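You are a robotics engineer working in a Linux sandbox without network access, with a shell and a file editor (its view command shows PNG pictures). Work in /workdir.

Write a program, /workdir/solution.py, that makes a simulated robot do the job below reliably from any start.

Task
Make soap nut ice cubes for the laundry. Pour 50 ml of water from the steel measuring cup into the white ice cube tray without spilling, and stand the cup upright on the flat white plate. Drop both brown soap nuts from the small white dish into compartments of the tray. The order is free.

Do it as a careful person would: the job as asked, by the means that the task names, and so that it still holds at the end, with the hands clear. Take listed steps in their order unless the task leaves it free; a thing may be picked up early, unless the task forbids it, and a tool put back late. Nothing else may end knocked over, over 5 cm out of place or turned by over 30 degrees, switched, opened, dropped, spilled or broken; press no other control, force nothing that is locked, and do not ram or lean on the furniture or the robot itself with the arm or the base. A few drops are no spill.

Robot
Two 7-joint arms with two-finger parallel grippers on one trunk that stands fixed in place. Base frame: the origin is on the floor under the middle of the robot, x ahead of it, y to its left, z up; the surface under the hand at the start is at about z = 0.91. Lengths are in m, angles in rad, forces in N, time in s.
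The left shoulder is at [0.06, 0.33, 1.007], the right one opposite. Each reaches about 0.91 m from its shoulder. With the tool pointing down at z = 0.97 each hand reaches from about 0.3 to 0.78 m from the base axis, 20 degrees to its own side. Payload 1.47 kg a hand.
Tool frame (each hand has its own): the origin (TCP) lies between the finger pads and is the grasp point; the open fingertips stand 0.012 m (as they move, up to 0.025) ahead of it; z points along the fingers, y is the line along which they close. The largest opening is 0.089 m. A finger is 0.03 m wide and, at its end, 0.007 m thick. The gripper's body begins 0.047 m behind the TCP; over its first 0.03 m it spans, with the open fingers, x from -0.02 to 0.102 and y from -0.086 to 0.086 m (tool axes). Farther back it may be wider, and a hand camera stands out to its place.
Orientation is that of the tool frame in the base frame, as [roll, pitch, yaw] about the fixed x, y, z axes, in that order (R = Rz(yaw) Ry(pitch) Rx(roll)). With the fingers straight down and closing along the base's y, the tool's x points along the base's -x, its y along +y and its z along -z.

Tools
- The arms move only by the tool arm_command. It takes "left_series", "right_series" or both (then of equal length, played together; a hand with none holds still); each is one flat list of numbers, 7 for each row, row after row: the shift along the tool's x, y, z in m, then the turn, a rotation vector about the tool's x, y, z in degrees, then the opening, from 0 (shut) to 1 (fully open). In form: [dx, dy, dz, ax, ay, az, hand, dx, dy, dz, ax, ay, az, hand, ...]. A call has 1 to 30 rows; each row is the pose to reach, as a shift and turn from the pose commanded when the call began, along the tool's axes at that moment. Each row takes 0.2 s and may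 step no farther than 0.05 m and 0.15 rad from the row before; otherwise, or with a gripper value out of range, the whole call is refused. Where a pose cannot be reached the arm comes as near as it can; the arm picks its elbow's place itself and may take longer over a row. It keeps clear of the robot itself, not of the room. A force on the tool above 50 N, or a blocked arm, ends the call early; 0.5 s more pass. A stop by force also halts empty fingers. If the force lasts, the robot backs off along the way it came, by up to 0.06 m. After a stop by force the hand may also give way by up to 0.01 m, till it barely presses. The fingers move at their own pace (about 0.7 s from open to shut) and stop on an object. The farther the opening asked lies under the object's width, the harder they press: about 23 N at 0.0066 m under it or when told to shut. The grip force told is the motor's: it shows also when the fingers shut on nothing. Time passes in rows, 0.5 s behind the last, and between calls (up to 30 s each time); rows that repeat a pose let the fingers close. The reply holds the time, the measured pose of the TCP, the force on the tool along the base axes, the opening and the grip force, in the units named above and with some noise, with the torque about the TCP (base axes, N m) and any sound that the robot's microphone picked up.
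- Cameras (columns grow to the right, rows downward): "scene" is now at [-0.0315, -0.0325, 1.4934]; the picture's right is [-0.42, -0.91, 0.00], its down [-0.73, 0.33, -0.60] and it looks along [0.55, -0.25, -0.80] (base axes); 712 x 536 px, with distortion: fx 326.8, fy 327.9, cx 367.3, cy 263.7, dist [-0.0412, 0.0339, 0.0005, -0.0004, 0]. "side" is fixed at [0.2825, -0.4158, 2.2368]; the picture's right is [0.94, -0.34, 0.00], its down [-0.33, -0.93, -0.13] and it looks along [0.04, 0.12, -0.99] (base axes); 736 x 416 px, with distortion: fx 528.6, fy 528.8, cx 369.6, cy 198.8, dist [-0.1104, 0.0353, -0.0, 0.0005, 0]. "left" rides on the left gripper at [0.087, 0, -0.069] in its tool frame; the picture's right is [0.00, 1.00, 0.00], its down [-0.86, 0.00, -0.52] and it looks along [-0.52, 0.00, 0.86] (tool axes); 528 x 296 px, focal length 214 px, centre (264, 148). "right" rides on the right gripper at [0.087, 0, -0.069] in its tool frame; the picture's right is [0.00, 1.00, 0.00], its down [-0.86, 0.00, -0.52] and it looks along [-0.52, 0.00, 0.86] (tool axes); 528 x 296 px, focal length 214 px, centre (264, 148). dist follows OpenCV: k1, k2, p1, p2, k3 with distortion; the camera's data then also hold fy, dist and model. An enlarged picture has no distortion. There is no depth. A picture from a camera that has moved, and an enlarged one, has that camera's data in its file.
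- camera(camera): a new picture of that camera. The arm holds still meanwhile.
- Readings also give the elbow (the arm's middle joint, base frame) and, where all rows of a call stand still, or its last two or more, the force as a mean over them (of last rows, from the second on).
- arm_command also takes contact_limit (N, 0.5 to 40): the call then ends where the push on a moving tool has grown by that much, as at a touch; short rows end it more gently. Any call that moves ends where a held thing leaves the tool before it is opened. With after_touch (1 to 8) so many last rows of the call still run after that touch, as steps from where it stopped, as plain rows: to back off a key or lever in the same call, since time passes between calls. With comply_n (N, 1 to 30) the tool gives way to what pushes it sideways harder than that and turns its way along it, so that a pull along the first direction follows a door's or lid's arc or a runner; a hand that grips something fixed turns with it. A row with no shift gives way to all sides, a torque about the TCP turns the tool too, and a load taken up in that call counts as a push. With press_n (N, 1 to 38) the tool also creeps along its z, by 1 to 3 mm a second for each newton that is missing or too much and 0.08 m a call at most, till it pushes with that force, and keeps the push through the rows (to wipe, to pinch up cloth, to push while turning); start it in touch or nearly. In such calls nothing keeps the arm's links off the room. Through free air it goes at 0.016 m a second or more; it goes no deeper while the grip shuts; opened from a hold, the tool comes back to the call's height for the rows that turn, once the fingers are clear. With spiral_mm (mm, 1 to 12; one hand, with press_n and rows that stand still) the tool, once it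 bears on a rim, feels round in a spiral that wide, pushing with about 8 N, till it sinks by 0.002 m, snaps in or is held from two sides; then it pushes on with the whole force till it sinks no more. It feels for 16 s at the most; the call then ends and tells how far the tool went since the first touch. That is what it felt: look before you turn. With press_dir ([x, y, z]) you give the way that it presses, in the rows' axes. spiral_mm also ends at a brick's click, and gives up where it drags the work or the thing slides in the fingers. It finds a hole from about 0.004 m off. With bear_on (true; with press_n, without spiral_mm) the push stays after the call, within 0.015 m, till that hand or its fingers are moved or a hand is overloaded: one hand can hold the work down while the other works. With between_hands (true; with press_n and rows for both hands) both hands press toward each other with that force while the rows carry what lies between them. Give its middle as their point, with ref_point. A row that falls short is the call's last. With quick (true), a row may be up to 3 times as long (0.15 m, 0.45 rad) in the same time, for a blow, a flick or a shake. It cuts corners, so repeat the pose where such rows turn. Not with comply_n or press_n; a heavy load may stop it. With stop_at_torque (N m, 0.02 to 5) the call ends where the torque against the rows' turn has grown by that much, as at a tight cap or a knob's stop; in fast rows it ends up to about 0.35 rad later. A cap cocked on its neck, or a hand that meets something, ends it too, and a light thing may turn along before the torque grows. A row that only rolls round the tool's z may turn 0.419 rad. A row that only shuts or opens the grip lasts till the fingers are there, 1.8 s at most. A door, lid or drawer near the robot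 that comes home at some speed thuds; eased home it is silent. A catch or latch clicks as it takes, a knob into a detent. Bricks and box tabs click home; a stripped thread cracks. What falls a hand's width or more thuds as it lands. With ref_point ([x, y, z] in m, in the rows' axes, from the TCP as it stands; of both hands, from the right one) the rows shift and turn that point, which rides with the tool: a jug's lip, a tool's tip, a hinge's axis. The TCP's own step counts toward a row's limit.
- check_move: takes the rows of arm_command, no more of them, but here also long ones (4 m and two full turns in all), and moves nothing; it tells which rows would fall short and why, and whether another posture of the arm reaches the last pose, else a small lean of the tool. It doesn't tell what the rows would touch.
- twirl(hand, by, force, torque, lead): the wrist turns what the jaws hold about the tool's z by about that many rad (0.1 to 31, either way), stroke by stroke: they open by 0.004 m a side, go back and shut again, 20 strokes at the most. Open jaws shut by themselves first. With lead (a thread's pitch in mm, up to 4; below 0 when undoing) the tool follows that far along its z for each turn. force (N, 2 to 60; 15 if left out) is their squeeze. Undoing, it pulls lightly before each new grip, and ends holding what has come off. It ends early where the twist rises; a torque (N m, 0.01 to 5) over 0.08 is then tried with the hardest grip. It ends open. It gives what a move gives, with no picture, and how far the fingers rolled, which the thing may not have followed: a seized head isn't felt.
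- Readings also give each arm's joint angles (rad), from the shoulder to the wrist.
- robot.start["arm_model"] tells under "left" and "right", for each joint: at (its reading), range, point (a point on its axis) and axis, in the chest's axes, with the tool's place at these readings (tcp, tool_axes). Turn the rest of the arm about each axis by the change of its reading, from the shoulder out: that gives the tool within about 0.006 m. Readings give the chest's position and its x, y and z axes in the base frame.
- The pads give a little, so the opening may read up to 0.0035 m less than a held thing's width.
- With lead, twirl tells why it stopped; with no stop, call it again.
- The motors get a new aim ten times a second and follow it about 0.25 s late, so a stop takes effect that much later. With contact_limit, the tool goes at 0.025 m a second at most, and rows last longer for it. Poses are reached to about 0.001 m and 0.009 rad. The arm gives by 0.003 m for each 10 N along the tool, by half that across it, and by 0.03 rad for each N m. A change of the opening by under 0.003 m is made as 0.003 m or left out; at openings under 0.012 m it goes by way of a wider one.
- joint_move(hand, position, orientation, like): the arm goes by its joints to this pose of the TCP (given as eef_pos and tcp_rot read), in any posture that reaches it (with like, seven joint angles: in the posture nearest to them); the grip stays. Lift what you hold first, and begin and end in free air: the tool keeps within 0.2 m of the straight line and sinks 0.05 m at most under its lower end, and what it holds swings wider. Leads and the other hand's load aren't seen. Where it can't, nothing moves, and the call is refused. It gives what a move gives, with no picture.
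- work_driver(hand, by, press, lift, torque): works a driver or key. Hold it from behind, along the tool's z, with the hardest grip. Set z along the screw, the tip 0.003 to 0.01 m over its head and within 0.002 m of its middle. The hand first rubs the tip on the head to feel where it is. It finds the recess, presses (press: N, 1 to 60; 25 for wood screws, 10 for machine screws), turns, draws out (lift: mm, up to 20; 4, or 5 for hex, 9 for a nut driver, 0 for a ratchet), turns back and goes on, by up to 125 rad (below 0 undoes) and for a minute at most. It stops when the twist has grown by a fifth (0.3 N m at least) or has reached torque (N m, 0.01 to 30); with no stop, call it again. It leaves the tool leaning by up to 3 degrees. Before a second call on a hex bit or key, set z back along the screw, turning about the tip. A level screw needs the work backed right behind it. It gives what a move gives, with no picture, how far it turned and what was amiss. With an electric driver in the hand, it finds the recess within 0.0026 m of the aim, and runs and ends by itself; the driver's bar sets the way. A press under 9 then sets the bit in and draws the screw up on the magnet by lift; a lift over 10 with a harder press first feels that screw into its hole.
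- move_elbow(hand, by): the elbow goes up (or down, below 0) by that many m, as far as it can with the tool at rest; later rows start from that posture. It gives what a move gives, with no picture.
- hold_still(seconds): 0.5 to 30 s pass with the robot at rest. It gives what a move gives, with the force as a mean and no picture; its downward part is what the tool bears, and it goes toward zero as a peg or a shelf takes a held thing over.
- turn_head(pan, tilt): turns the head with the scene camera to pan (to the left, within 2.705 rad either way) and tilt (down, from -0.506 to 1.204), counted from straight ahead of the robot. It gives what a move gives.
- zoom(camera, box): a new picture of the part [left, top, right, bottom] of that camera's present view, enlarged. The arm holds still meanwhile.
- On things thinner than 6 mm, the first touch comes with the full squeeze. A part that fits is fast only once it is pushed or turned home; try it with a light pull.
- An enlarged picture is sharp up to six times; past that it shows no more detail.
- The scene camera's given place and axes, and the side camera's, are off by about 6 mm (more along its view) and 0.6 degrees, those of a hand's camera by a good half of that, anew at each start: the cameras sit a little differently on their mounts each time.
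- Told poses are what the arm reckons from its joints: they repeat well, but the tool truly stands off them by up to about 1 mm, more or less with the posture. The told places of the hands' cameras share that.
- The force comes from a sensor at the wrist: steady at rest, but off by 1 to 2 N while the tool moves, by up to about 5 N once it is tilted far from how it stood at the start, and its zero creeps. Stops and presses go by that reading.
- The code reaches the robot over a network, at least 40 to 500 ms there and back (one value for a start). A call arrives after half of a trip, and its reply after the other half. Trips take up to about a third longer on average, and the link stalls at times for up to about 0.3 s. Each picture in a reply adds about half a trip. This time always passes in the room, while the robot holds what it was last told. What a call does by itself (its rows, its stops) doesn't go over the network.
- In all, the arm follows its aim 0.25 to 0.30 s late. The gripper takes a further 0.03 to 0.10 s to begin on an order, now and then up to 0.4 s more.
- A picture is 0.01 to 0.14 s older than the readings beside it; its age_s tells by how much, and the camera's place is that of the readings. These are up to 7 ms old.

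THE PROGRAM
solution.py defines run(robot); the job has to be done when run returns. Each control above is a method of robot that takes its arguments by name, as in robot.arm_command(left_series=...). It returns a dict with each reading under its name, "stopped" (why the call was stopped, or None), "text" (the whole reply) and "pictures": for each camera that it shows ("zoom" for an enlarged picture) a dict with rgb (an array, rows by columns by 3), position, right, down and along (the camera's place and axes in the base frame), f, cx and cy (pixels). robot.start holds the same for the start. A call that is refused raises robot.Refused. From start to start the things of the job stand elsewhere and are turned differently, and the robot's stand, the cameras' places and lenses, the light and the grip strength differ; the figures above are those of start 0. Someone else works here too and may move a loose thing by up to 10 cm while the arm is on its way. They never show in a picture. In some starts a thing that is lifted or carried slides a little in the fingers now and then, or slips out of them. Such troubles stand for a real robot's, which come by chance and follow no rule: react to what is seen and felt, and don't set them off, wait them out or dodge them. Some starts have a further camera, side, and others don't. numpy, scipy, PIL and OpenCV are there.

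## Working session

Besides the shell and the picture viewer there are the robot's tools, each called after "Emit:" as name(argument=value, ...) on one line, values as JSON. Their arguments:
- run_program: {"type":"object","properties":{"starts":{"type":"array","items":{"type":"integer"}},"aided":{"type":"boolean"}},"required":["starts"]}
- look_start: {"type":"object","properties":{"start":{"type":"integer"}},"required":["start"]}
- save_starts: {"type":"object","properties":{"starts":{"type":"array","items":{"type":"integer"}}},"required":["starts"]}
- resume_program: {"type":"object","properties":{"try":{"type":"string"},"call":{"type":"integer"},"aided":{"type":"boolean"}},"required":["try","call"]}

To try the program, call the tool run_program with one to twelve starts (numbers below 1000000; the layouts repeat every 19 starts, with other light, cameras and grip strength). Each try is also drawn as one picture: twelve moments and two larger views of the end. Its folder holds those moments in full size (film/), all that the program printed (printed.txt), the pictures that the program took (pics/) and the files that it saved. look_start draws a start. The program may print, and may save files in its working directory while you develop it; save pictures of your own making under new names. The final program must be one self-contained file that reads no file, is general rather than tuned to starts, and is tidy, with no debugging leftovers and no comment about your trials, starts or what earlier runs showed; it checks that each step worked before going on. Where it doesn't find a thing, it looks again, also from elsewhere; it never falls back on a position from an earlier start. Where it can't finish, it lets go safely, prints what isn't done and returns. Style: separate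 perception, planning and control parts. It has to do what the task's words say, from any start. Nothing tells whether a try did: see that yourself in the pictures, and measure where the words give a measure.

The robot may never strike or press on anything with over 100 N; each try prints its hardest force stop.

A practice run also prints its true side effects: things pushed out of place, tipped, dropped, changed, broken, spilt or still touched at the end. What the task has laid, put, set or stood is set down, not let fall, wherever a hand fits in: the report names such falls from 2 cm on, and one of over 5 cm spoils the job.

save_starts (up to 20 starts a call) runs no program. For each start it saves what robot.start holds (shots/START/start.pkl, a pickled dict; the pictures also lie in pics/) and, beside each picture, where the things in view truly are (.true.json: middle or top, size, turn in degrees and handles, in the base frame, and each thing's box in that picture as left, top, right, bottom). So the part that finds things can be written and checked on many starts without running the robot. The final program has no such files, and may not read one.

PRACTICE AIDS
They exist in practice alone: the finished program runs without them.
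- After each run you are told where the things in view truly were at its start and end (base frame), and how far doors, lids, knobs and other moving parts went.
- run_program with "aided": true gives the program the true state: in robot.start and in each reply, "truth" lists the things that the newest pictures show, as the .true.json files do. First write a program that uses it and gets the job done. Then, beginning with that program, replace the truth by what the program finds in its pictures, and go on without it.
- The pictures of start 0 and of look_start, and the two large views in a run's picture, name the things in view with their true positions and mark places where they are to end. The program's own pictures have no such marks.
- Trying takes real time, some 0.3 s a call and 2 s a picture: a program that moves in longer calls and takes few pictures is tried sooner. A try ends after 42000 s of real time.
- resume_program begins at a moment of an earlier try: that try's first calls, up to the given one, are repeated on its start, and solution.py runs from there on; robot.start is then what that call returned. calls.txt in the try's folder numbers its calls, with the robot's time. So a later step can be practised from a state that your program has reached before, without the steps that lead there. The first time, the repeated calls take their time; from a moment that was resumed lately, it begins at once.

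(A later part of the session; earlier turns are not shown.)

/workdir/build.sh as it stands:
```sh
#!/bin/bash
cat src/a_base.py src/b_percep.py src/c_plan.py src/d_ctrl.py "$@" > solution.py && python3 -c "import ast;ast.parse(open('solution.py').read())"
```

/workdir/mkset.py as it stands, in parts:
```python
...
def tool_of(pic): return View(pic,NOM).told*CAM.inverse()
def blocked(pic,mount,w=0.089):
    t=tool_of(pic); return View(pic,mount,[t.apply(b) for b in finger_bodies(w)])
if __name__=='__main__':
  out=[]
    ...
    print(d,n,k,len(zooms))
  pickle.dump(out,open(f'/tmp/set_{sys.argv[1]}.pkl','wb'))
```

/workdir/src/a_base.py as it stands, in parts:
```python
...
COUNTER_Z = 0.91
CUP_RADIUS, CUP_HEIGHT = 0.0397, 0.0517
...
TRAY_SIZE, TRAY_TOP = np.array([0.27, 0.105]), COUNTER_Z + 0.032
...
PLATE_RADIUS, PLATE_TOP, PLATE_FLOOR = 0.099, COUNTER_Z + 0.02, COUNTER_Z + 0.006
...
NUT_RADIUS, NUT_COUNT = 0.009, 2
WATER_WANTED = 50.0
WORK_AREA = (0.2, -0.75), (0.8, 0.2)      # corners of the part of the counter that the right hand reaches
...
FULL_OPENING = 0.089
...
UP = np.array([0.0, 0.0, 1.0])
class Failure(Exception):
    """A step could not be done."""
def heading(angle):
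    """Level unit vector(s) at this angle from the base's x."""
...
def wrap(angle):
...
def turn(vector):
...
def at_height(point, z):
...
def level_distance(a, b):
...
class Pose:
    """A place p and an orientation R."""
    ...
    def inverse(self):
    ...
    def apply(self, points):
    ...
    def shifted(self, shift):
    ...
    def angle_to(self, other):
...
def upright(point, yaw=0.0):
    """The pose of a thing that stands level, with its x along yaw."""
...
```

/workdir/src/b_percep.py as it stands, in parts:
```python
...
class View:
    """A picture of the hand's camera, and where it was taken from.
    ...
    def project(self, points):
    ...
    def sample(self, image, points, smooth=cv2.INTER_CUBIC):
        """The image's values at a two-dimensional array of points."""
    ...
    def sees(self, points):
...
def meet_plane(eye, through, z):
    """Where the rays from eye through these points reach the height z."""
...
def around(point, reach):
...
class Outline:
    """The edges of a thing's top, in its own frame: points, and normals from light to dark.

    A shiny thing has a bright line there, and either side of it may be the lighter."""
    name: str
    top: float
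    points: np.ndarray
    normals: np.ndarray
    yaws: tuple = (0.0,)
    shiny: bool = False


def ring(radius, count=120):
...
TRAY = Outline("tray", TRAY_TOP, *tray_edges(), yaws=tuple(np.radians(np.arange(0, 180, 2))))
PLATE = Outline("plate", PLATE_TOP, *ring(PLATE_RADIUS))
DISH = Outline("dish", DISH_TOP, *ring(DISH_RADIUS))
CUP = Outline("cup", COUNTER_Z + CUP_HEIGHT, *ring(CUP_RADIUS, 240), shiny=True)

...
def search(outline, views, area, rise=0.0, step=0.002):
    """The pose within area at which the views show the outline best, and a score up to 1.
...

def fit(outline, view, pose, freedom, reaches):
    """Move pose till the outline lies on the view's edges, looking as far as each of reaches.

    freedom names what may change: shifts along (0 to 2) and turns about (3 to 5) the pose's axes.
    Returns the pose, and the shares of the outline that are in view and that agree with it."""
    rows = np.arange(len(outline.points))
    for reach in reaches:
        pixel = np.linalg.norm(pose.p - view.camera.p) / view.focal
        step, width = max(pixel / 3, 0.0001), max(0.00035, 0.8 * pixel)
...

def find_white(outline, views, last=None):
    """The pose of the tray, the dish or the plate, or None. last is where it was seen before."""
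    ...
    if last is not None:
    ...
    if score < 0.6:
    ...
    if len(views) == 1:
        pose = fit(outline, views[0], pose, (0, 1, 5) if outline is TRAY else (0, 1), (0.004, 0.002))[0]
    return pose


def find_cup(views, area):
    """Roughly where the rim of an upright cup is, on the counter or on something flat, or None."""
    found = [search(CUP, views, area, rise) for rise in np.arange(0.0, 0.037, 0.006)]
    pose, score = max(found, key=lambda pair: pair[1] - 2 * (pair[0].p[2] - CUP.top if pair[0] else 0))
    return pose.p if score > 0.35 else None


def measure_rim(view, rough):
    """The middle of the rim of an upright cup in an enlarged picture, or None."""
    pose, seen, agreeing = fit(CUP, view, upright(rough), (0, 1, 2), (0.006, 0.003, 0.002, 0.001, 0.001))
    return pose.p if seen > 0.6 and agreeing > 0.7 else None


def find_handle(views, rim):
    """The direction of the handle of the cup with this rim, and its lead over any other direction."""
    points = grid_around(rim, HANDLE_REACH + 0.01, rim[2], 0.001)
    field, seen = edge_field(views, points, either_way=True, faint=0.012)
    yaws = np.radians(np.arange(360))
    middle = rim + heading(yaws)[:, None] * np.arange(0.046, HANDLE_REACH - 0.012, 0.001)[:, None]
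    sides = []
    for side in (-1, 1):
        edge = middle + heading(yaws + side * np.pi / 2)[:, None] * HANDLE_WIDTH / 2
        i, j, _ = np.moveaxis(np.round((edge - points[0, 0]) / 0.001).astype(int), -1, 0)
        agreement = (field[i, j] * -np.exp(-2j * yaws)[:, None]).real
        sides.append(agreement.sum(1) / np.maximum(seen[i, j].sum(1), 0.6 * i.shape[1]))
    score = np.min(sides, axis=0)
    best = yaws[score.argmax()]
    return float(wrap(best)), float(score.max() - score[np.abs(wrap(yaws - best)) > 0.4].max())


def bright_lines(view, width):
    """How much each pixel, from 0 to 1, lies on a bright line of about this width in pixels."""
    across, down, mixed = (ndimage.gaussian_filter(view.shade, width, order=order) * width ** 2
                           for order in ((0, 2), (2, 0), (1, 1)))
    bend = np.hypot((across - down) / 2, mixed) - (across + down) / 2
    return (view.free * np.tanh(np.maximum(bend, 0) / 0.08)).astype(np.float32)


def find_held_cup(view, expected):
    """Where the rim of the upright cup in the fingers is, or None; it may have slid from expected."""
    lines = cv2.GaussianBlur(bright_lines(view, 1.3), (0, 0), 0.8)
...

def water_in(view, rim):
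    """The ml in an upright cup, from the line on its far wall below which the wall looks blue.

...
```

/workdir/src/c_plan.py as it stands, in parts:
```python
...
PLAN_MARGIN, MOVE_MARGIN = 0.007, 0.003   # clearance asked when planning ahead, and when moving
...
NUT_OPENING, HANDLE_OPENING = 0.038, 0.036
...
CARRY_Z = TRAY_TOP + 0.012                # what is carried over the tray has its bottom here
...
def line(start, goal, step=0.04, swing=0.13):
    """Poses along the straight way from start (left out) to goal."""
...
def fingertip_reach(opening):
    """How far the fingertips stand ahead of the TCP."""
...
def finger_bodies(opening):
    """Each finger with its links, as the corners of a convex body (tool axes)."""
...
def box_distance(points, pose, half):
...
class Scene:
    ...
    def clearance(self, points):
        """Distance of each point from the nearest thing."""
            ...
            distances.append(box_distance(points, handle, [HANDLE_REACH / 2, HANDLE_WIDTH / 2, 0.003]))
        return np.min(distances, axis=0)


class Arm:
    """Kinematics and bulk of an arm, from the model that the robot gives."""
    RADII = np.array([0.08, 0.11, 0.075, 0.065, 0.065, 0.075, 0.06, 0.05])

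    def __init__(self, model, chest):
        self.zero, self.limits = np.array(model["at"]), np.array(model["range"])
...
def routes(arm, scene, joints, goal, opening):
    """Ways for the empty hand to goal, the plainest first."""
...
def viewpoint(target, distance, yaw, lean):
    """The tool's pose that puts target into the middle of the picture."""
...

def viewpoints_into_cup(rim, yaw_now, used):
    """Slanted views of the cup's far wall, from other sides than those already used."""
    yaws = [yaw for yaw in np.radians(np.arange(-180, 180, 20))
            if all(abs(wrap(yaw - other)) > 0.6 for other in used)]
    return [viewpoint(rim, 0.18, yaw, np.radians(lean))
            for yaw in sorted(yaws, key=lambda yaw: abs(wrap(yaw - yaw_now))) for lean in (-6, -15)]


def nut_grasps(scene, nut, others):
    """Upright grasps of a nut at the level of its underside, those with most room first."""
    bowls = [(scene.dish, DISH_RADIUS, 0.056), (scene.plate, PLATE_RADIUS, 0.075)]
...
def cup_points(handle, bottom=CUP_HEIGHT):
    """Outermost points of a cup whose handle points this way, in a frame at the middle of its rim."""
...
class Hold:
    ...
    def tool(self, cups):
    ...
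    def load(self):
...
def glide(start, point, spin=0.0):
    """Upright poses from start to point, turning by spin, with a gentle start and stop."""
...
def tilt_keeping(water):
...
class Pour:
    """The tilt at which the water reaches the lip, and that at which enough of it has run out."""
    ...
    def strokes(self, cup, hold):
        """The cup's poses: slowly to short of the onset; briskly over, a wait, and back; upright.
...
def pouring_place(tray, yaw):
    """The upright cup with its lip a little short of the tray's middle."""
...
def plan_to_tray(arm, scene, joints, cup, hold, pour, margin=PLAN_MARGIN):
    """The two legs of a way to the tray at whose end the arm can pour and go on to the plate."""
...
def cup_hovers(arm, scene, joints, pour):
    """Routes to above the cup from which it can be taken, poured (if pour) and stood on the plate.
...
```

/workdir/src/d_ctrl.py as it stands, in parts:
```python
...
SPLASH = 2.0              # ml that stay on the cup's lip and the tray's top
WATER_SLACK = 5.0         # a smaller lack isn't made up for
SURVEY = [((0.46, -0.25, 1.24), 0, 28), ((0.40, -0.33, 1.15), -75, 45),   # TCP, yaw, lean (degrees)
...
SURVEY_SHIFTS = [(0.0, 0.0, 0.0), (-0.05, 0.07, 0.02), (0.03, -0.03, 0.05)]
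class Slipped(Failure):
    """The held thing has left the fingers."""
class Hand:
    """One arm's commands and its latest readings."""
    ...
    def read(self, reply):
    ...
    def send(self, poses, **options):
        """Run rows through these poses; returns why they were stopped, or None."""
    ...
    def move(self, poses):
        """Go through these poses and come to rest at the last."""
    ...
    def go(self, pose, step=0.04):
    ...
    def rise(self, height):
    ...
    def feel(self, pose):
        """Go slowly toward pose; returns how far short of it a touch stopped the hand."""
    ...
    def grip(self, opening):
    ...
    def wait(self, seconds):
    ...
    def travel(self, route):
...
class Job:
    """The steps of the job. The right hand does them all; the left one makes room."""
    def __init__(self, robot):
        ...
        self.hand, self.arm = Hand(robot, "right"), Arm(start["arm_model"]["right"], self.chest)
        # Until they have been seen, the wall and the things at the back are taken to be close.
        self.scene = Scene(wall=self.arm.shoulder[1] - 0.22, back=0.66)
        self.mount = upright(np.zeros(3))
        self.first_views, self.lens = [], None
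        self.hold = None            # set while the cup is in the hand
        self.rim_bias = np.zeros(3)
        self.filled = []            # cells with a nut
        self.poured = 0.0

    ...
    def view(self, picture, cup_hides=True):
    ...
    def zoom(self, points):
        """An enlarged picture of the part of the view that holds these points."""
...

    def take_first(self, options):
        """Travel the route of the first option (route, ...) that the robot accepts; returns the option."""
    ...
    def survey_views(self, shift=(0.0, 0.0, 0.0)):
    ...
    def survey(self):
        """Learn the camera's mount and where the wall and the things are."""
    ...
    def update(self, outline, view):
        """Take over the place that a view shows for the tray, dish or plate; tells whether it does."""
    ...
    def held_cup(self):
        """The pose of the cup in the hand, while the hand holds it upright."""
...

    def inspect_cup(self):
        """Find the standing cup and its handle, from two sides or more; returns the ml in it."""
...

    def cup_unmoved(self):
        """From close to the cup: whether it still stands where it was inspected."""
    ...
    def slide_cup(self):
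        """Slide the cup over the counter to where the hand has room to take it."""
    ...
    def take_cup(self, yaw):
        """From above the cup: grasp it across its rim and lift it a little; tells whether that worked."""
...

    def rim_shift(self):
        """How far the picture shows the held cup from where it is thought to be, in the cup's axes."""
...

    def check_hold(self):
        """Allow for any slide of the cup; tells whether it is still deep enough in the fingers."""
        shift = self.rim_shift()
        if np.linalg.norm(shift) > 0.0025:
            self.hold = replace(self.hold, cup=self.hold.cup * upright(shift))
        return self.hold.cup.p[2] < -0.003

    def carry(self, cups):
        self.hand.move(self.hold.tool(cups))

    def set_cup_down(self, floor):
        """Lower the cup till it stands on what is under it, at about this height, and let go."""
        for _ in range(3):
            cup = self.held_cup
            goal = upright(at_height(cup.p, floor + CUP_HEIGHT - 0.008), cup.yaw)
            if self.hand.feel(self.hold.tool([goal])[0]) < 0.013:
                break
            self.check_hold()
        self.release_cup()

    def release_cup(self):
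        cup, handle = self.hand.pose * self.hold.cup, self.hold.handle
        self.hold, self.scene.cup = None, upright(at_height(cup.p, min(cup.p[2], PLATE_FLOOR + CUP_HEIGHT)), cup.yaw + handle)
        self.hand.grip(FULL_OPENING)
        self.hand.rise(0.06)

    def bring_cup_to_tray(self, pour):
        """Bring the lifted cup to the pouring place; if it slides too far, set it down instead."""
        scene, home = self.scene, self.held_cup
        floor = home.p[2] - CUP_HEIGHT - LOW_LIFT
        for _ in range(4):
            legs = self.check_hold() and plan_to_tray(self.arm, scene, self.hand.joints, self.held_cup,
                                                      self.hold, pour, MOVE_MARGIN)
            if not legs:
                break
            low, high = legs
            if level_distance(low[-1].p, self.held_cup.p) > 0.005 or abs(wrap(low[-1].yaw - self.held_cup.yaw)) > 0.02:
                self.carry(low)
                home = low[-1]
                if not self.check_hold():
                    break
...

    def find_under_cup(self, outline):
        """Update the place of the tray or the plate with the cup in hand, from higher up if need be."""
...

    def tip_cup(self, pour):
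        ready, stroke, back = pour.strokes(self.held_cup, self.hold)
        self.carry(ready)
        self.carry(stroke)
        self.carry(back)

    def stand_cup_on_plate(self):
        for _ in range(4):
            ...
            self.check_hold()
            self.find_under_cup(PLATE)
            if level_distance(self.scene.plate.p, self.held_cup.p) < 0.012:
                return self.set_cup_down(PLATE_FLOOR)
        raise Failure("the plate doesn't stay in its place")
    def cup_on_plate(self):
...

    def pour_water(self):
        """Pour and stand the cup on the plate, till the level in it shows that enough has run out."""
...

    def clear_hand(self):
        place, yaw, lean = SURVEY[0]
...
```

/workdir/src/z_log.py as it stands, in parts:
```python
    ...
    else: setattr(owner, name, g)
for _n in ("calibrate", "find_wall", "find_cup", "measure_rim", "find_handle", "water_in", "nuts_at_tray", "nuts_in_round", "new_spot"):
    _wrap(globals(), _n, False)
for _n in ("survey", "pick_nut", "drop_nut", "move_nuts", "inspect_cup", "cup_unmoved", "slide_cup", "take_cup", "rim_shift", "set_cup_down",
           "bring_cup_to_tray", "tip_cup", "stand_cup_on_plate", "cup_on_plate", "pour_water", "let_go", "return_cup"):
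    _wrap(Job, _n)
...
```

```bash
cd /workdir; python3 - <<'E'
import re
p='src/b_percep.py'; s=open(p).read()
def cut(s,a,b,new):
    i=s.index(a); j=s.index(b,i); return s[:i]+new+s[j:]
s=cut(s,'def fit(outline','def find_white','''def fit(outline, view, pose, reach):
    """Shift and turn pose till the outline lies on the view's edges, looking this far for them."""
    pixel = np.linalg.norm(pose.p - view.camera.p) / view.focal
    step, width = pixel / 3, 0.8 * pixel
    offsets = np.arange(-reach - 3 * width, reach + 3 * width, step)
    lanes = pose.apply(outline.points[:, None] + outline.normals[:, None] * offsets[:, None])
    fall = -ndimage.gaussian_filter1d(view.sample(view.shade, lanes), width / step, axis=1, order=1)
    peak = np.where(np.abs(offsets) <= reach, fall, -np.inf).argmax(1)
    seen = view.sees(lanes)[:, np.abs(offsets) <= 0.002].all(1)
    found = lanes[np.arange(len(lanes)), peak][seen]
    if seen.mean() < 0.2:
        return pose

    def moved(numbers):
        return pose * upright([*numbers[:2], 0.0], numbers[2] if len(outline.yaws) > 1 else 0.0)

    def misfit(numbers):
        return ((moved(numbers).inverse().apply(found) - outline.points[seen]) * outline.normals[seen]).sum(1)

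    return moved(optimize.least_squares(misfit, np.zeros(3), loss="cauchy", f_scale=width / 2).x)


''')
s=s.replace('''        pose = fit(outline, views[0], pose, (0, 1, 5) if outline is TRAY else (0, 1), (0.004, 0.002))[0]
''','''        for reach in (0.004, 0.002):
            pose = fit(outline, views[0], pose, reach)
''')
s=cut(s,'def find_cup','def find_handle','''def find_cup(views, area):
    """Roughly where the rim of an upright cup is, on the counter or on something flat, or None."""
    best, best_score = None, 0.35
    for floor in (COUNTER_Z, PLATE_FLOOR, PLATE_TOP, TRAY_TOP):
        pose, score = search(CUP, views, area, floor - COUNTER_Z)
        score -= 2 * (floor - COUNTER_Z)
        if score > best_score:
            best, best_score = pose.p, score
    return best


def rim_scores(view, rims, blur):
    """How clearly an enlarged picture shows an upright cup's rim at each of rims, from 0 to about 1.

    The rim has two circles of edges, its outline and the step inside it, with none next to them."""
    fall = (ndimage.gaussian_filter(view.shade, 0.8, order=(0, 1))
            + 1j * ndimage.gaussian_filter(view.shade, 0.8, order=(1, 0)))
    field = view.free * (fall / np.hypot(np.abs(fall), 0.02)) ** 2
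    layers = cv2.GaussianBlur(np.dstack([field.real, field.imag]).astype(np.float32), (0, 0), blur)
    middle, circle = rims.mean(0), ring(1.0, 90)[0]
    outline = view.project(middle + CUP_RADIUS * circle) @ [1, 1j]
    normals = -np.exp(2j * np.angle(np.roll(outline, -1) - np.roll(outline, 1)))
    scores = 0.0
    for radius, depth, weight in ((0.04, 0.0, 1.0), (0.0412, 0.0, -0.7),
                                  (0.0377, 0.0029, 1.0), (0.0365, 0.0029, -0.7)):
        edge = radius * circle - depth * UP
        through = meet_plane(view.camera.p, middle + edge, middle[2])
        shown = (depth == 0) | (level_distance(through, middle) < CUP_RADIUS - 0.0007)
        values = view.sample(layers, rims[:, None] + edge[shown], cv2.INTER_LINEAR)
        scores += weight * (values[..., 0] @ normals.real[shown] + values[..., 1] @ normals.imag[shown])
    return scores / len(circle)


def lattice(*spans):
    """All combinations of the values from low to high, for each (low, high, step) of spans."""
    return np.array(list(product(*(np.arange(low, high + step / 2, step) for low, high, step in spans))))


def measure_rim(view, rough):
    """The middle of the rim of a standing cup in an enlarged picture, or None."""
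    rim, ray = rough, rough - view.camera.p
    axes = np.array([[1, 0, 0], [0, 1, 0], 1.5 * ray / ray[2]])
    for reach, step, blur in ((0.007, 0.0005, 1.5), (0.001, 0.0001, 1.0)):
        rims = rim + lattice(*[(-reach, reach, step)] * 2, (-reach, reach, 2 * step)) @ axes
        scores = rim_scores(view, rims, blur)
        rim = rims[scores.argmax()]
    return rim if scores.max() > 0.6 else None


def slide_in_fingers(view, expected):
    """How far the upright cup in the fingers is from the pose expected, in its axes, or None.

    The water's edge looks like a rim that has slid far down, so a long slide needs a higher score."""
    slides = lattice((-0.009, 0.009, 0.0004), (-0.0016, 0.0016, 0.0004), (-0.04, 0.006, 0.001))
    scores = rim_scores(view, expected.apply(slides), 1.0) + 4 * np.minimum(slides[:, 2], 0)
    return slides[scores.argmax()] * [1, 0, 1] if scores.max() > 0.3 else None


''')
s=cut(s,'def bright_lines','def water_in','')
s=s.replace('''    A shiny thing has a bright line there, and either side of it may be the lighter."""''','''    Of a shiny thing's edge, either side may be the lighter."""''')
s=s.replace("*ring(CUP_RADIUS, 240), shiny=True","*ring(CUP_RADIUS), shiny=True")
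open(p,'w').write(s)
E
cat > /tmp/t13.py <<'E'
exec(open('/workdir/mkset.py').read().split("if __name__")[0])
S=pickle.load(open(f'/tmp/set_{sys.argv[1]}.pkl','rb'))
for s in S:
    pic=vis.load(s['f']); v=View(pic,Pose(*s['mount'])); t0=time.time(); n=s['f'][-22:-9].replace('/pics','')
    if s['kind']=='stand':
        full=blocked(vis.load(s['prev']),Pose(*s['mount'])); r=find_cup([full],around(s['rough'],0.1))
        rim=measure_rim(v,s['rough']); print(n,None if r is None else r*1000,None if rim is None else (rim*1000,round(water_in(v,rim) or 0,1)),round(time.time()-t0,1))
    else:
        t=tool_of(pic); r=slide_in_fingers(v,upright(t.p+0.014*UP,t.yaw)); print(None if r is None else r[[0,2]]*1000,end='')
E
python3 /tmp/t13.py 011 | sed 's/array//; s/np.float64//' | awk 'NR%2==1 || /None/ || /075/' | cut -c1-200; cat /tmp/t7.py | head -30
```

```text
art0/064 [ 306.  -458.   961.7] (([ 305. , -460.3,  962.9]), (97.4)) 0.4
art0/083 [ 304.9 -458.4  961.7] (([ 304.1, -461.2,  962.6]), (98.2)) 0.3
[ 1.8 -1. ][ 1.8 -1. ][ 1.8 -1. ][ 1.8 -1. ][ 1.8 -1. ][ 1.8 -1. ]art0/123 [ 555.3 -286.6  967.7] (([ 554.7, -286.5,  968.6]), (47.8)) 0.3
art0/144 [ 556.  -288.   967.7] (([ 554.7, -287. ,  968.6]), (47.0)) 0.3
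art0/149 [ 472.  -174.   993.7] None 0.3
art0/166 [ 552.  -288.   961.7] (([ 554.6, -286.6,  968.3]), (47.4)) 0.3
art0/172 [ 554.6 -288.5  967.7] (([ 554.7, -286.9,  968.3]), (47.0)) 0.3
art0/178 [ 472.6 -172.5  993.7] None 0.3
art0/184 [ 482.6 -188.5  981.7] None 0.3
rt10/065 [ 422.  -616.   961.7] (([ 422.8, -615. ,  962. ]), (87.6)) 0.3
rt10/075 [ 422.9 -615.3  967.7] (([ 422.9, -615.2,  962.3]), (87.6)) 0.3
rt10/095 [ 425.  -552.   961.7] (([ 423.4, -553.9,  962. ]), (86.5)) 0.3
[ 1.4 -1. ][ 1.4 -1. ][ 1. -2.][ 1.4 -2. ][ 1. -2.][ 1. -1.][ 1. -1.][ 1. -1.][ 1. -1.]rt12/065 [ 334.  -400.   961.7] (([ 332.8, -402. ,  962.3]), (85.8)) 0.3
[1. 2.][1. 2.][1. 1.][1. 1.][0.6 1. ][0.6 1. ]rt12/106 [ 598.7 -236.5  961.7] (([ 603.2, -234.3,  967.7]), (32.0)) 0.3
rt12/113 [ 603.7 -233.   967.7] (([ 604. , -234.4,  967.1]), (31.6)) 0.3
rt12/123 [ 606.  -228.6  961.7] (([ 604.5, -233.6,  967.4]), (31.2)) 0.3
rt17/067 [ 374.9 -481.6  961.7] (([ 377.1, -481.9,  962. ]), (74.5)) 0.3
rt17/087 [ 373.  -478.3  967.7] (([ 375.1, -480.4,  962.6]), (74.1)) 0.3
[ 1.8 -1. ][ 1.4 -1. ][ 1.4 -1. ][ 1. -2.][ 1.4 -2. ][ 1. -2.]rt17/123 [ 646.2 -181.5  961.7] None 0.3
rt17/126 [ 608.2 -279.5  961.7] (([ 606.2, -283.2,  967.7]), (22.6)) 0.3
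[ 1.4 -2. ][ 1.4 -2. ][ 1.4 -2. ][ 1.8 -2. ][ 1.4 -2. ][ 1.4 -2. ][ 1.4 -2. ][ 1.4 -2. ]art3/062 [ 298.  -566.   961.7] (([ 298.6, -566.1,  962. ]), (101.9)) 0.3
art3/081 [ 300.6 -502.   961.7] (([ 299.5, -502.6,  962.3]), (101.9)) 0.3
[-1. -1.][-1. -1.][-1. -1.][-1. -1.][-1. -1.]art9/059 [ 376.  -240.   961.7] (([ 376.6, -239.6,  962.3]), (91.8)) 0.3
[-0.2 -1. ][-0.2  0. ][-0.2  0. ][-0.2  0. ][-0.2 -1. ][-0.2 -1. ]art9/099 [ 602.8 -234.2  961.7] (([ 605.1, -232.3,  967.7]), (39.9)) 0.3
art9/111 [ 607.  -232.6  967.7] (([ 605.6, -232. ,  967.7]), (39.5)) 0.3
art9/114 [ 521.  -120.6  993.7] None 0.3
art9/120 [ 531.  -138.6  981.7] None 0.3
art9/126 [ 602.9 -229.8  961.7] (([ 604.7, -231.5,  967.7]), (39.9)) 0.3
exec(open('/workdir/dev.py').read())
M={k:Pose(*v) for k,v in pickle.load(open('/tmp/mounts.pkl','rb')).items()}
for s,m in M.items():
    rec=pickle.load(open(f'runs/010_start{s}/rec.pkl','rb')); T=truth(rec); V=[mkview(r,m) for r in rec]
    tr=upright(at_height(T['tray'].p,TRAY_TOP),T['tray'].yaw); d=upright(at_height(T['dish'].p,DISH_TOP))
    n=nuts_in_round(V[4],d,DISH_RADIUS,DISH_FLOOR)
    print(s,[sum(map(len,nuts_at_tray(V[k],tr))) for k in (0,1,2,3,5)],[len(nuts_in_round(V[k],d,DISH_RADIUS,DISH_FLOOR)) for k in (0,3,4)],[min(((a-b)[:2]*1000 for b in T['nuts']),key=np.linalg.norm) for a in n],(find_cup(V[:3],WORK_AREA)-T['cup'].p)*1000,(find_cup([V[6]],around(T['cup'].p,.12))-T['cup'].p)*1000)
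```

```bash
cd /workdir; grep -n "find_handle\|inspect_cup\|slide_cup\|RAISED" runs/011_start10/log.txt | head -16 | cut -c1-110; grep -h find_handle runs/011_start{0,3,9,12,17}/log.txt | tr '\n' ' ' | sed 's/find_handle()//g'; P=runs/011_start10/pics; python3 - <<'E'
from PIL import Image
import numpy as np
W=Image.new('RGB',(1056,592))
for k,n in enumerate(('064','068','074','077')):
    a=np.array(Image.open(f'/workdir/runs/011_start10/pics/{n}_right.png').convert('RGB'))/255.
    W.paste(Image.fromarray((a**0.6*255).astype(np.uint8)),(528*(k%2),296*(k//2)))
W.save('/workdir/v/a.png')
E
```

```text
4:find_handle() [2.4784,0.5724]
37:find_handle() [2.4784,0.2003]
41:find_handle() [2.4784,0.1873]
43:inspect_cup RAISED Failure the hand can't get to where it is needed
44:pour_water RAISED Failure the hand can't get to where it is needed
49:find_handle() [2.4784,0.1801]
53:find_handle() [2.4609,0.3091]
55:inspect_cup() 87.6310
60:slide_cup() 
63:find_handle() [2.4609,0.4577]
67:find_handle() [2.4609,0.2078]
69:inspect_cup() 86.8788
82:rim_shift RAISED Failure the cup can't be made out in the hand
83:stand_cup_on_plate RAISED Failure the cup can't be made out in the hand
84:pour_water RAISED Failure the cup can't be made out in the hand
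90:rim_shift RAISED Failure the cup can't be made out in the hand
 [-1.2043,0.8303]  [-1.2043,0.4258]  [-1.2043,0.6769]  [2.9845,0.5730]  [2.9671,0.4681]  [2.8100,0.5203]  [2.8623,0.4569]  [0.2967,0.6979]  [0.2793,0.7335]  [0.2793,0.7199]  [1.5882,0.6316]  [1.5882,0.5401]  [-2.6180,0.7822]  [-2.5656,0.3461]  [-2.5482,0.4182]  [-3.0020,0.5669]  [-2.9845,0.6730]  [-2.9845,0.7245]  [-1.8326,0.5777]  [-1.8326,0.4314]  [-1.8326,0.4553]  [-1.7628,0.7726]  [-1.7628,0.5391]  [-1.7628,0.6135]  [-0.6458,0.9267]  [-0.6458,0.4883]  [-0.6458,0.6522]  [1.6930,0.5451]  [1.7104,0.6340]  [1.6581,0.3582]  [1.6755,0.4043] 
```

View /workdir/v/a.png

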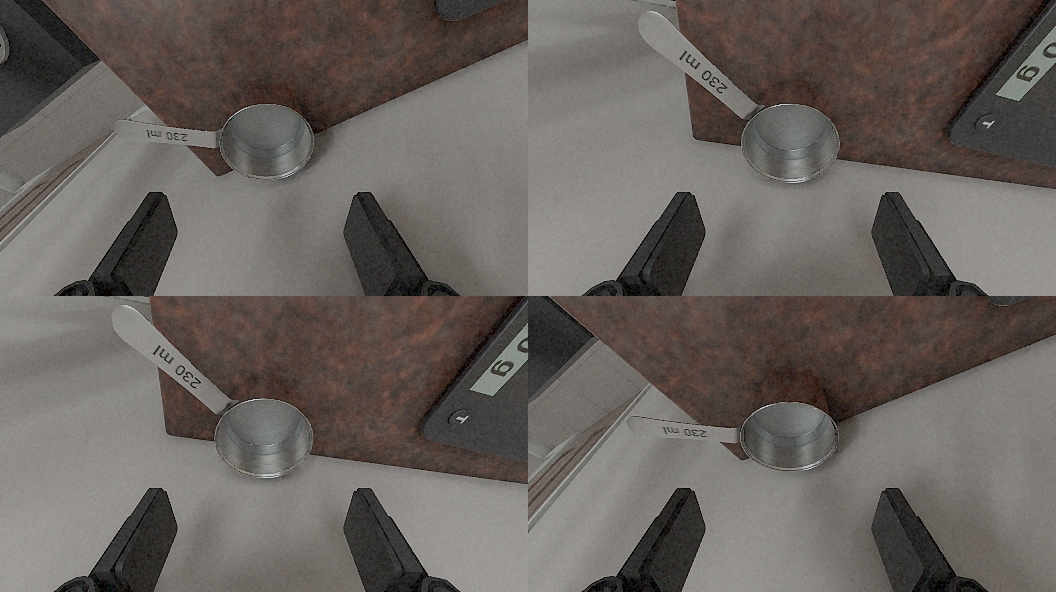

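```bash
cd /workdir; python3 - <<'E'
def cut(s,a,b,new):
    i=s.index(a); j=s.index(b,i); return s[:i]+new+s[j:]
p='src/c_plan.py'; s=open(p).read()
s=cut(s,'def viewpoints_into_cup','def nut_grasps','''def viewpoints_into_cup(rim, yaw_now, used):
    """Slanted views of the cup's far wall, from other sides than those already used if possible."""
    def cost(yaw):
        return abs(wrap(yaw - yaw_now)) + sum(4.0 * max(1 - abs(wrap(yaw - other)) / 0.65, 0) for other in used)

    return [viewpoint(rim, 0.18, yaw, np.radians(lean))
            for yaw in sorted(np.radians(np.arange(-180, 180, 20)), key=cost) for lean in (-6, -15)]


''')
open(p,'w').write(s)
p='src/d_ctrl.py'; s=open(p).read()
s=cut(s,'        self.first_views, self.lens = [], None','    def take_first','''        self.first_views = []
        self.hold = None            # set while the cup is in the hand
        self.refuge = None          # the last free place at which the cup in the hand could stand
        self.filled = []            # cells with a nut
        self.poured = 0.0
        self.unchecked = None       # the last pour and the ml before it, till the level is seen again

    # Looking and getting about

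    def look(self):
        reply = self.robot.camera(camera="right")
        self.hand.read(reply)
        blockers = [self.hand.pose.apply(body) for body in finger_bodies(self.hand.width)]
        if self.hold:
            blockers.append(self.held_cup.apply(cup_points(0.0)[:-2] * [1.1, 1.1, 1.0]))
        return View(reply["pictures"]["right"], self.mount, blockers)

    def zoom_on_cup(self, rim):
        """An enlarged picture of the part of the view in which a cup with this rim would be."""
        lens = View(self.robot.start["pictures"]["right"], self.mount)
        lens.camera = self.hand.pose * self.start_pose.inverse() * lens.camera
        pixels = lens.project(rim + ring(CUP_RADIUS + 0.008, 24)[0])
        size = np.array(lens.free.shape[::-1])
        box = [*np.clip(pixels.min(0), 0, size - 40), *np.clip(pixels.max(0), 40, size)]
        reply = self.robot.zoom(camera="right", box=[int(edge) for edge in box])
        self.hand.read(reply)
        return View(reply["pictures"]["zoom"], self.mount)

''')
s=s.replace('''        # Until they have been seen''','''        self.start_pose = self.hand.pose
        # Until they have been seen''')
s=cut(s,'    def inspect_cup','    def cup_unmoved','''    def close_view_of_cup(self, view):
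        """An enlarged picture of the standing cup and its rim, where it was or else nearby."""
        last = self.scene.cup.p
        close = self.zoom_on_cup(last)
        rim = measure_rim(close, last)
        rough = find_cup([view], around(last, 0.12)) if rim is None else None
        if rough is not None:
            close = self.zoom_on_cup(rough)
            rim = measure_rim(close, rough)
        return close, rim

    def inspect_cup(self):
        """Find the standing cup and its handle, from two sides or more; returns the ml in it."""
        views, rims, levels, used, misses = [], [], [], [], 0
        for _ in range(12):
            last = self.scene.cup
            used.append(self.reach(viewpoints_into_cup(last.p, self.hand.pose.yaw, used)).yaw)
            view = self.look()
            close, rim = self.close_view_of_cup(view)
            if rim is None:
                misses += 1
                if misses % 2 == 0:
                    rough = find_cup(self.survey_views(SURVEY_SHIFTS[misses // 2 % 3]), WORK_AREA)
                    self.scene.cup = last if rough is None else upright(rough, last.yaw)
                continue
            if level_distance(rim, last.p) > 0.006:
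                views, rims, levels = [], [], []
            views.append(view)
            rims.append(rim)
            yaw, lead = find_handle(views, rim)
            self.scene.cup = upright(np.mean(rims, axis=0), yaw)
            level = water_in(close, rim) if level_distance(rim, last.p) < 0.03 else None
            like = [other for other in levels if level is not None and abs(other - level) < 3.0]
            if like and lead > (0.08 if abs(wrap(yaw - last.yaw)) < 0.1 else 0.2):
                return float(np.mean(like + [level]))
            levels += [] if level is None else [level]
        raise Failure("the cup can't be found standing upright, or its water can't be seen")

''')
s=s.replace('''                self.rim_bias = np.zeros(3)
                self.rim_bias = self.rim_shift()
''','''                self.refuge = cup
''')
s=cut(s,'    def rim_shift','    def find_under_cup','''    def check_hold(self):
        """Allow for any slide of the cup; tells whether it is seen to be well in the fingers."""
        view = self.zoom_on_cup(self.held_cup.p)
        if abs(self.hand.width - 2 * CUP_RADIUS) > 0.012:
            raise Slipped("the cup has left the fingers")
        slide = slide_in_fingers(view, self.held_cup)
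        if slide is not None and np.linalg.norm(slide) > 0.003:
            self.hold = replace(self.hold, cup=self.hold.cup * upright(slide))
        return slide is not None and self.hold.cup.p[2] < -0.003

    def carry(self, cups):
        self.hand.move(self.hold.tool(cups))

    def set_cup_down(self, floor):
        """Lower the cup till it stands on what is under it, at about this height, and let go."""
        cup = self.held_cup
        self.hand.feel(self.hold.tool([upright(at_height(cup.p, floor + CUP_HEIGHT - 0.008), cup.yaw)])[0])
        self.release_cup(max(self.held_cup.p[2] - CUP_HEIGHT, floor))

    def release_cup(self, floor):
        cup = self.held_cup
        self.scene.cup = upright(at_height(cup.p, floor + CUP_HEIGHT), cup.yaw + self.hold.handle)
        self.hold = None
        self.hand.grip(FULL_OPENING)
        self.hand.rise(0.06)

    def bring_cup_to_tray(self, pour):
        """Bring the lifted cup to the pouring place; if it slides too far, set it down instead."""
        scene = self.scene
        for _ in range(4):
            legs = self.check_hold() and plan_to_tray(self.arm, scene, self.hand.joints, self.held_cup,
                                                      self.hold, pour, MOVE_MARGIN)
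            if not legs:
                break
            low, high = legs
            if level_distance(low[-1].p, self.held_cup.p) > 0.005 or low[-1].angle_to(self.held_cup) > 0.02:
                self.carry(low)
                if scene.is_bare(low[-1].p):
                    self.refuge = upright(at_height(low[-1].p, CUP.top), low[-1].yaw)
                if not self.check_hold():
                    break
            self.carry(high)
            self.find_under_cup(TRAY)
            if not self.check_hold():
                break
            place = pouring_place(scene.tray, self.held_cup.yaw)
            if level_distance(place.p, self.held_cup.p) < 0.015:
                self.carry(glide(self.held_cup, place.p))
                return True
        self.return_cup()
        return False

    def return_cup(self):
        """Set the cup down at the last free place that it came by."""
        cup, refuge = self.held_cup, self.refuge
        if level_distance(cup.p, refuge.p) > 0.01:
            up = glide(cup, at_height(cup.p, CARRY_Z + CUP_HEIGHT))
            self.carry(up + glide(up[-1], at_height(refuge.p, up[-1].p[2]), wrap(refuge.yaw - cup.yaw)))
        self.set_cup_down(refuge.p[2] - CUP_HEIGHT)

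''')
s=cut(s,'    def tip_cup','    def stand_cup_on_plate','''    def tip_cup(self, pour):
        for stroke in pour.strokes(self.held_cup, self.hold):
            self.carry(stroke)

''')
s=s.replace('''            self.check_hold()
            self.find_under_cup(PLATE)
''','''            self.find_under_cup(PLATE)
            self.check_hold()
''')
s=cut(s,'    def pour_water','    def clear_hand','''    def next_pour(self, water):
        """Count what the last pour has taken from the cup; returns the pour for the rest, or None."""
        extra = 0.0
        if self.unchecked:
            pour, before = self.unchecked
            self.poured += (before - water) * WATER_WANTED / (WATER_WANTED + SPLASH)
            self.unchecked = None
            # A cup that kept too much has hung back in the fingers, and may do so again.
            extra = float(np.clip((pour.end - tilt_keeping(water)) / 2, 0.0, 0.04))
        lack = WATER_WANTED - self.poured
        if lack < WATER_SLACK or water < 3.0:
            return None
        return Pour(tilt_keeping(water), tilt_keeping(water - lack * (1 + SPLASH / WATER_WANTED)) + extra)

    def pour_water(self):
        """Pour and stand the cup on the plate, till the level in it shows that enough has run out."""
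        for _ in range(12):
            water = self.inspect_cup()
            pour = self.next_pour(water)
            if pour is None and self.cup_on_plate():
                return
            taken = self.take_first(cup_hovers(self.arm, self.scene, self.hand.joints, pour))
            try:
                if taken is None:
                    self.slide_cup()
                elif self.take_cup(taken[1]) and (pour is None or self.bring_cup_to_tray(pour)):
                    if pour:
                        self.unchecked = pour, water
                        self.tip_cup(pour)
                    self.stand_cup_on_plate()
                    self.hand.wait(2.0)
            except Slipped:
                self.let_go()
        raise Failure("the cup couldn't be poured and stood on the plate")

    # Ending

    def put_cup_away(self):
        """Right the cup in the hand and stand it on the plate, else where it came by, else on the spot."""
        for way in (self.stand_cup_on_plate, self.return_cup, lambda: self.set_cup_down(COUNTER_Z)):
            if self.hold is None or self.hand.width < CUP_RADIUS:
                break
            try:
                cup = self.held_cup
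                if cup.angle_to(self.hand.pose * self.hold.cup) > 0.05:
                    righted = upright(at_height(cup.p, CARRY_Z + CUP_HEIGHT + 0.01), cup.yaw)
                    self.hand.move(line(self.hand.pose, self.hold.tool([righted])[0], 0.01, 0.1))
                way()
            except (Failure, self.robot.Refused):
                continue
        if self.hold:
            self.release_cup(COUNTER_Z)

    def let_go(self):
        """Set down whatever is in the hand, and take the hand up out of the way."""
        hand = self.hand
        if self.hold:
            return self.put_cup_away()
        if hand.opening == 0.0 and hand.width > NUT_RADIUS:
            hand.feel(Pose(at_height(hand.pose.p, COUNTER_Z + fingertip_reach(0.0)), hand.pose.R))
        hand.grip(max(NUT_OPENING, hand.opening if hand.opening < 0.05 else FULL_OPENING))
        hand.rise(0.05)

''')
s=s.replace("WATER_SLACK = 5.0 ","WATER_SLACK = 6.0 ")
open(p,'w').write(s)
p='src/c_plan.py'; s=open(p).read()
s=s.replace('''        return np.min(distances, axis=0)

''','''        return np.min(distances, axis=0)

    def is_bare(self, point):
        """Whether the cup has room to stand on the counter under this point, well clear of its edge."""
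        bottom = at_height(point, COUNTER_Z + 0.01) + ring(CUP_RADIUS, 24)[0]
        return self.clearance(bottom).min() > 0.008 and point[0] > self.front + CUP_RADIUS

''',1)
open(p,'w').write(s)
p='src/z_log.py'; s=open(p).read()
s=s.replace('"rim_shift"','"check_hold"').replace('"nuts_at_tray",','"slide_in_fingers", "nuts_at_tray",').replace('"let_go", "return_cup"','"let_go", "return_cup", "next_pour"')
open(p,'w').write(s)
E
grep -n "front" src/*.py; python3 - <<'E'
import json,glob
for s in range(19):
    fs=glob.glob(f'/workdir/shots/{s}/pics/*.true.json')
    if not fs: continue
    T={}
    for f in fs:
        for t in json.load(open(f))['things']: T.setdefault(t['name'],t)
    import numpy as np
    c=T['measuring cup']; y=np.radians(c['yaw']); p=np.array(c['centre'][:2])-0.0435*np.array([np.cos(y),np.sin(y)]); pl=np.array(T['side plate']['centre'][:2]); tr=T['ice cube tray']
    print(s,'cup-plate',(p-pl).round(3),'yaw',c['yaw'],'tray-plate',(np.array(tr['centre'][:2])-pl).round(3),tr['yaw'],'plate',pl)
E
```

```text
src/c_plan.py:110:        return self.clearance(bottom).min() > 0.008 and point[0] > self.front + CUP_RADIUS
0 cup-plate [-0.249 -0.174] yaw -70.0 tray-plate [-0.205  0.085] -90.0 plate [ 0.555 -0.285]
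1 cup-plate [-0.167 -0.23 ] yaw 174.0 tray-plate [-0.243  0.041] -98.0 plate [ 0.555 -0.285]
2 cup-plate [-0.179 -0.177] yaw -128.0 tray-plate [-0.248  0.077] 86.0 plate [ 0.555 -0.335]
3 cup-plate [-0.308 -0.281] yaw 16.0 tray-plate [-0.252  0.066] -82.0 plate [ 0.605 -0.285]
4 cup-plate [-0.151 -0.272] yaw 120.0 tray-plate [-0.243  0.077] -90.0 plate [ 0.605 -0.335]
5 cup-plate [-0.17  -0.224] yaw -163.0 tray-plate [-0.205  0.085] -90.0 plate [ 0.555 -0.285]
6 cup-plate [-0.261 -0.238] yaw -7.0 tray-plate [-0.284  0.074] -89.0 plate [ 0.655 -0.285]
7 cup-plate [-0.216 -0.281] yaw 81.0 tray-plate [-0.294  0.129] -92.0 plate [ 0.605 -0.335]
8 cup-plate [-0.285 -0.147] yaw -41.0 tray-plate [-0.205  0.085] -90.0 plate [ 0.605 -0.335]
9 cup-plate [-0.226 -0.005] yaw -148.0 tray-plate [-0.23   0.236] 99.0 plate [ 0.605 -0.235]
10 cup-plate [-0.23  -0.281] yaw 142.0 tray-plate [-0.281  0.127] 97.0 plate [ 0.655 -0.335]
11 cup-plate [-0.209 -0.121] yaw 171.0 tray-plate [-0.255  0.101] -93.0 plate [ 0.555 -0.335]
12 cup-plate [-0.27  -0.167] yaw -107.0 tray-plate [-0.205  0.085] -90.0 plate [ 0.605 -0.235]
14 cup-plate [-0.186 -0.223] yaw 171.0 tray-plate [-0.225  0.089] -105.0 plate [ 0.555 -0.335]
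15 cup-plate [-0.208 -0.118] yaw -129.0 tray-plate [-0.205  0.085] -90.0 plate [ 0.655 -0.285]
16 cup-plate [-0.164 -0.271] yaw 172.0 tray-plate [-0.242  0.054] -83.0 plate [ 0.605 -0.285]
17 cup-plate [-0.229 -0.196] yaw -38.0 tray-plate [-0.257  0.023] 96.0 plate [ 0.605 -0.285]
18 cup-plate [-0.193 -0.201] yaw 93.0 tray-plate [-0.264  0.125] -99.0 plate [ 0.605 -0.235]
```

```bash
cd /workdir; python3 - <<'E'
p='src/c_plan.py'; s=open(p).read()
s=s.replace('''        """Whether the cup has room to stand on the counter under this point, well clear of its edge."""''','''        """Whether the cup can stand under this point, no nearer to the counter's edge than the tray."""''').replace("point[0] > self.front + CUP_RADIUS","point[0] > self.tray.p[0]")
open(p,'w').write(s)
E
cat > /tmp/t14.py <<'E'
exec(open('/workdir/mkset.py').read().split("if __name__")[0])
S=pickle.load(open(f'/tmp/set_{sys.argv[1]}.pkl','rb')); last=None
for s in S:
    pic=vis.load(s['f']); v=View(pic,Pose(*s['mount'])); d=s['f'].split('/')[3]
    if d!=last: print('\n',d,end=': '); last=d
    if s['kind']=='stand':
        rim=measure_rim(v,s['rough'])
        if rim is not None: print(f"[{water_in(v,rim) or 0:.1f}]",end=' ')
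    else:
        t=tool_of(pic); ex=upright(t.p+0.014*UP,t.yaw); R=ex.apply(lattice((-.003,.003,.0002),(-.002,.002,.0002),(-.003,.003,.0003)))
        rim=R[rim_scores(v,R,1.0).argmax()]; print(f"{water_in(v,rim) or 0:.1f}",end=' ')
E
python3 /tmp/t14.py 011
```

```text
 011_start0: [97.4] [97.4] [98.2] [97.4] 98.5 99.7 98.9 100.0 48.5 48.5 [47.8] [47.8] [47.0] [47.4] [47.4] [47.0] [47.8] 
 011_start10: [87.6] [86.9] [87.6] [87.3] [86.5] [86.9] 87.3 87.3 87.3 87.6 32.7 33.1 33.5 33.1 33.8 
 011_start12: [85.8] [85.4] 85.8 85.4 85.4 85.4 29.7 30.8 [32.0] [32.3] [31.6] [31.2] [31.2] 
 011_start17: [74.5] [74.5] [74.5] [74.1] 76.7 76.7 76.3 75.6 21.4 21.1 [22.6] [22.6] 22.9 21.8 22.9 -1.1 -5.3 -1.5 -2.6 -1.9 
 011_start3: [101.9] [102.3] [101.9] [102.3] 103.4 103.1 102.3 102.3 102.7 
 011_start9: [91.8] [91.4] 92.9 91.8 92.1 92.1 40.6 40.2 [39.9] [39.5] [39.5] [39.5] [39.9] 39.5 38.0 31.2 32.0 
```

```bash
cd /workdir; cat > src/z_exp.py <<'E'


# ---- experiment: variants of the pour, then a dump of the known rest ----
V = {}
def pouring_place(tray, yaw):
    V["tray"] = tray
    return upright(at_height(tray.p - heading(yaw) * (CUP_RADIUS + V["setback"]), CARRY_Z + CUP_HEIGHT), yaw)
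def carries_to_tray(scene, cup):
    yaw = scene.tray.yaw % np.pi + np.radians(V["side"]); spin = wrap(yaw - cup.yaw)
    goal, gate = pouring_place(scene.tray, yaw), cup.p
    for point in np.linspace(cup.p, at_height(goal.p, cup.p[2]), 40):
        if scene.clearance(point + ring(CUP_RADIUS + 0.012, 24)[0] - CUP_HEIGHT * UP).min() < PLAN_MARGIN: break
        gate = point
    low = glide(cup, gate, spin); up = glide(low[-1], at_height(gate, goal.p[2]))
    yield low, up + glide(up[-1], goal.p)
_WALL = np.vstack([ring(0.038, 48)[0] - d * UP for d in np.linspace(0.002, CUP_HEIGHT, 26)])
def _strokes(self, cup, hold):
    load = np.vstack([hold.load, hold.cup.apply(_WALL)])
    def tipped(tilt):
        R = cup.R @ turn([0.0, tilt, 0.0])
        pose = Pose(cup.apply([CUP_RADIUS, 0, 0]) - R[:, 0] * CUP_RADIUS, R)
        P = hold.tool([pose])[0].apply(load)
        rise = TRAY_TOP + V["clear"] - P[:, 2].min()
        while V["low"] and box_distance(P + (rise - 0.0005) * UP, V["tray"].shifted(-UP), [*TRAY_SIZE / 2, 1.0]).min() > V["clear"] \
                and P[:, 2].min() + rise > COUNTER_Z + 0.008:
            rise -= 0.0005
        return pose.shifted((rise + V.get("extra", 0)) * UP)
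    def ramp(start, stop, pace):
        return list(np.linspace(start, stop, int(abs(stop - start) / pace) + 2)[1:])
    ready = max(self.onset - V.get("ahead", 0.24), 0.05)
    tilts = (ramp(0.0, ready, 0.065) + [ready] * 2, ramp(ready, self.end, V["pace"]), [self.end] * V.get("dwell", 4) + ramp(self.end, ready, 0.135), ramp(ready, 0.0, 0.1))
    out = [[tipped(t) for t in stroke] for stroke in tilts]; out[-1].append(cup)
    return out
Pour.strokes = _strokes
def held_level(job):
    out = []
    for _ in range(2):
        view = job.zoom_on_cup(job.held_cup.p)
        rims = job.held_cup.apply(lattice((-.003, .003, .0002), (-.002, .002, .0002), (-.003, .003, .0003)))
        out.append(water_in(view, rims[rim_scores(view, rims, 1.0).argmax()]) or -99)
    return np.round(out, 1)
def run(robot):
    V.update(VARIANTS[STARTS[robot.start["pictures"]["scene"]["f"]]]); print(V)
    job = Job(robot); job.survey(); scene = job.scene
    water = job.inspect_cup(); pour = job.next_pour(water)
    lip = pouring_place(scene.tray, scene.tray.yaw % np.pi + np.radians(V["side"])).apply([CUP_RADIUS, 0, 0]); lip[2] = TRAY_TOP + 0.01
    left = Hand(robot, "left")
    if WATCH:
        arm = Arm(robot.start["arm_model"]["left"], job.chest)
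        left.read(robot.hold_still(seconds=0.5))
        goal = viewpoint(lip, 0.3, scene.tray.yaw % np.pi - np.pi, np.radians(83))
        left.travel(next(routes(arm, scene, left.joints, goal, FULL_OPENING)))
    taken = job.take_first(cup_hovers(job.arm, scene, job.hand.joints, pour))
    assert job.take_cup(taken[1]) and job.bring_cup_to_tray(pour)
    before = held_level(job)
    ready, over, back, up = pour.strokes(job.held_cup, job.hold)
    job.carry(ready)
    if WATCH:
        job.hand.send(over, **({"quick": True} if V["pace"] > 0.145 else {}))
        for k in range(6): robot.zoom(camera="left", box=[264 - 88, 148 - 58, 264 + 88, 148 + 41])
        job.carry(back)
    else:
        job.hand.send(over + back, **({"quick": True} if V["pace"] > 0.145 else {}))
    job.carry(up); job.hand.wait(1.0)
    after = held_level(job)
    print("water", round(water, 1), "onset/end", np.round(np.degrees([pour.onset, pour.end])), "held", before, "->", after, "lip over tray", round(over[-1].apply([CUP_RADIUS, 0, 0])[2] - TRAY_TOP, 4))
    job.carry(glide(job.held_cup, job.held_cup.p + 0.02 * UP))
    job.carry(glide(job.held_cup, np.array([0.38, -0.40, job.held_cup.p[2]]), wrap(-job.held_cup.yaw)))
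    cup = job.held_cup
    def tipped(t):
        R = cup.R @ turn([0.0, t, 0.0]); return Pose(at_height(cup.apply([CUP_RADIUS, 0, 0]), 0.975 + 0.04 * max(1 - t, 0)) - R[:, 0] * CUP_RADIUS, R)
    job.carry([tipped(t) for t in list(np.linspace(0, 1.85, 16)) + [1.85] * 10])
E
cat > mkexp.sh <<'E'
# mkexp.sh WATCH 'list of variant dicts' start...
W=$1; VAR=$2; shift; shift
ST=$(python3 - "$@" <<'P'
import sys,pickle
print({pickle.load(open(f'/workdir/shots/{s}/start.pkl','rb'))['pictures']['scene']['f']:k for k,s in enumerate(sys.argv[1:])})
P
)
echo $ST
(cat src/a_base.py src/b_percep.py src/c_plan.py src/d_ctrl.py src/z_exp.py; echo "WATCH=$W"; echo "VARIANTS=$VAR"; echo "STARTS=$ST") > solution.py
E
```

```text
(no output)
```

Emit:
save_starts(starts=[142,161,180,199,218,237])

```text
shots/142: start.pkl, pics/000_scene.true.json, pics/000_right.true.json, pics/000_left.true.json, pics/000_side.true.json
shots/161: start.pkl, pics/000_scene.true.json, pics/000_right.true.json, pics/000_left.true.json, pics/000_side.true.json
shots/180: start.pkl, pics/000_scene.true.json, pics/000_right.true.json, pics/000_left.true.json, pics/000_side.true.json
shots/199: start.pkl, pics/000_scene.true.json, pics/000_right.true.json, pics/000_left.true.json, pics/000_side.true.json
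shots/218: start.pkl, pics/000_scene.true.json, pics/000_right.true.json, pics/000_left.true.json, pics/000_side.true.json
shots/237: start.pkl, pics/000_scene.true.json, pics/000_right.true.json, pics/000_left.true.json, pics/000_side.true.json
```

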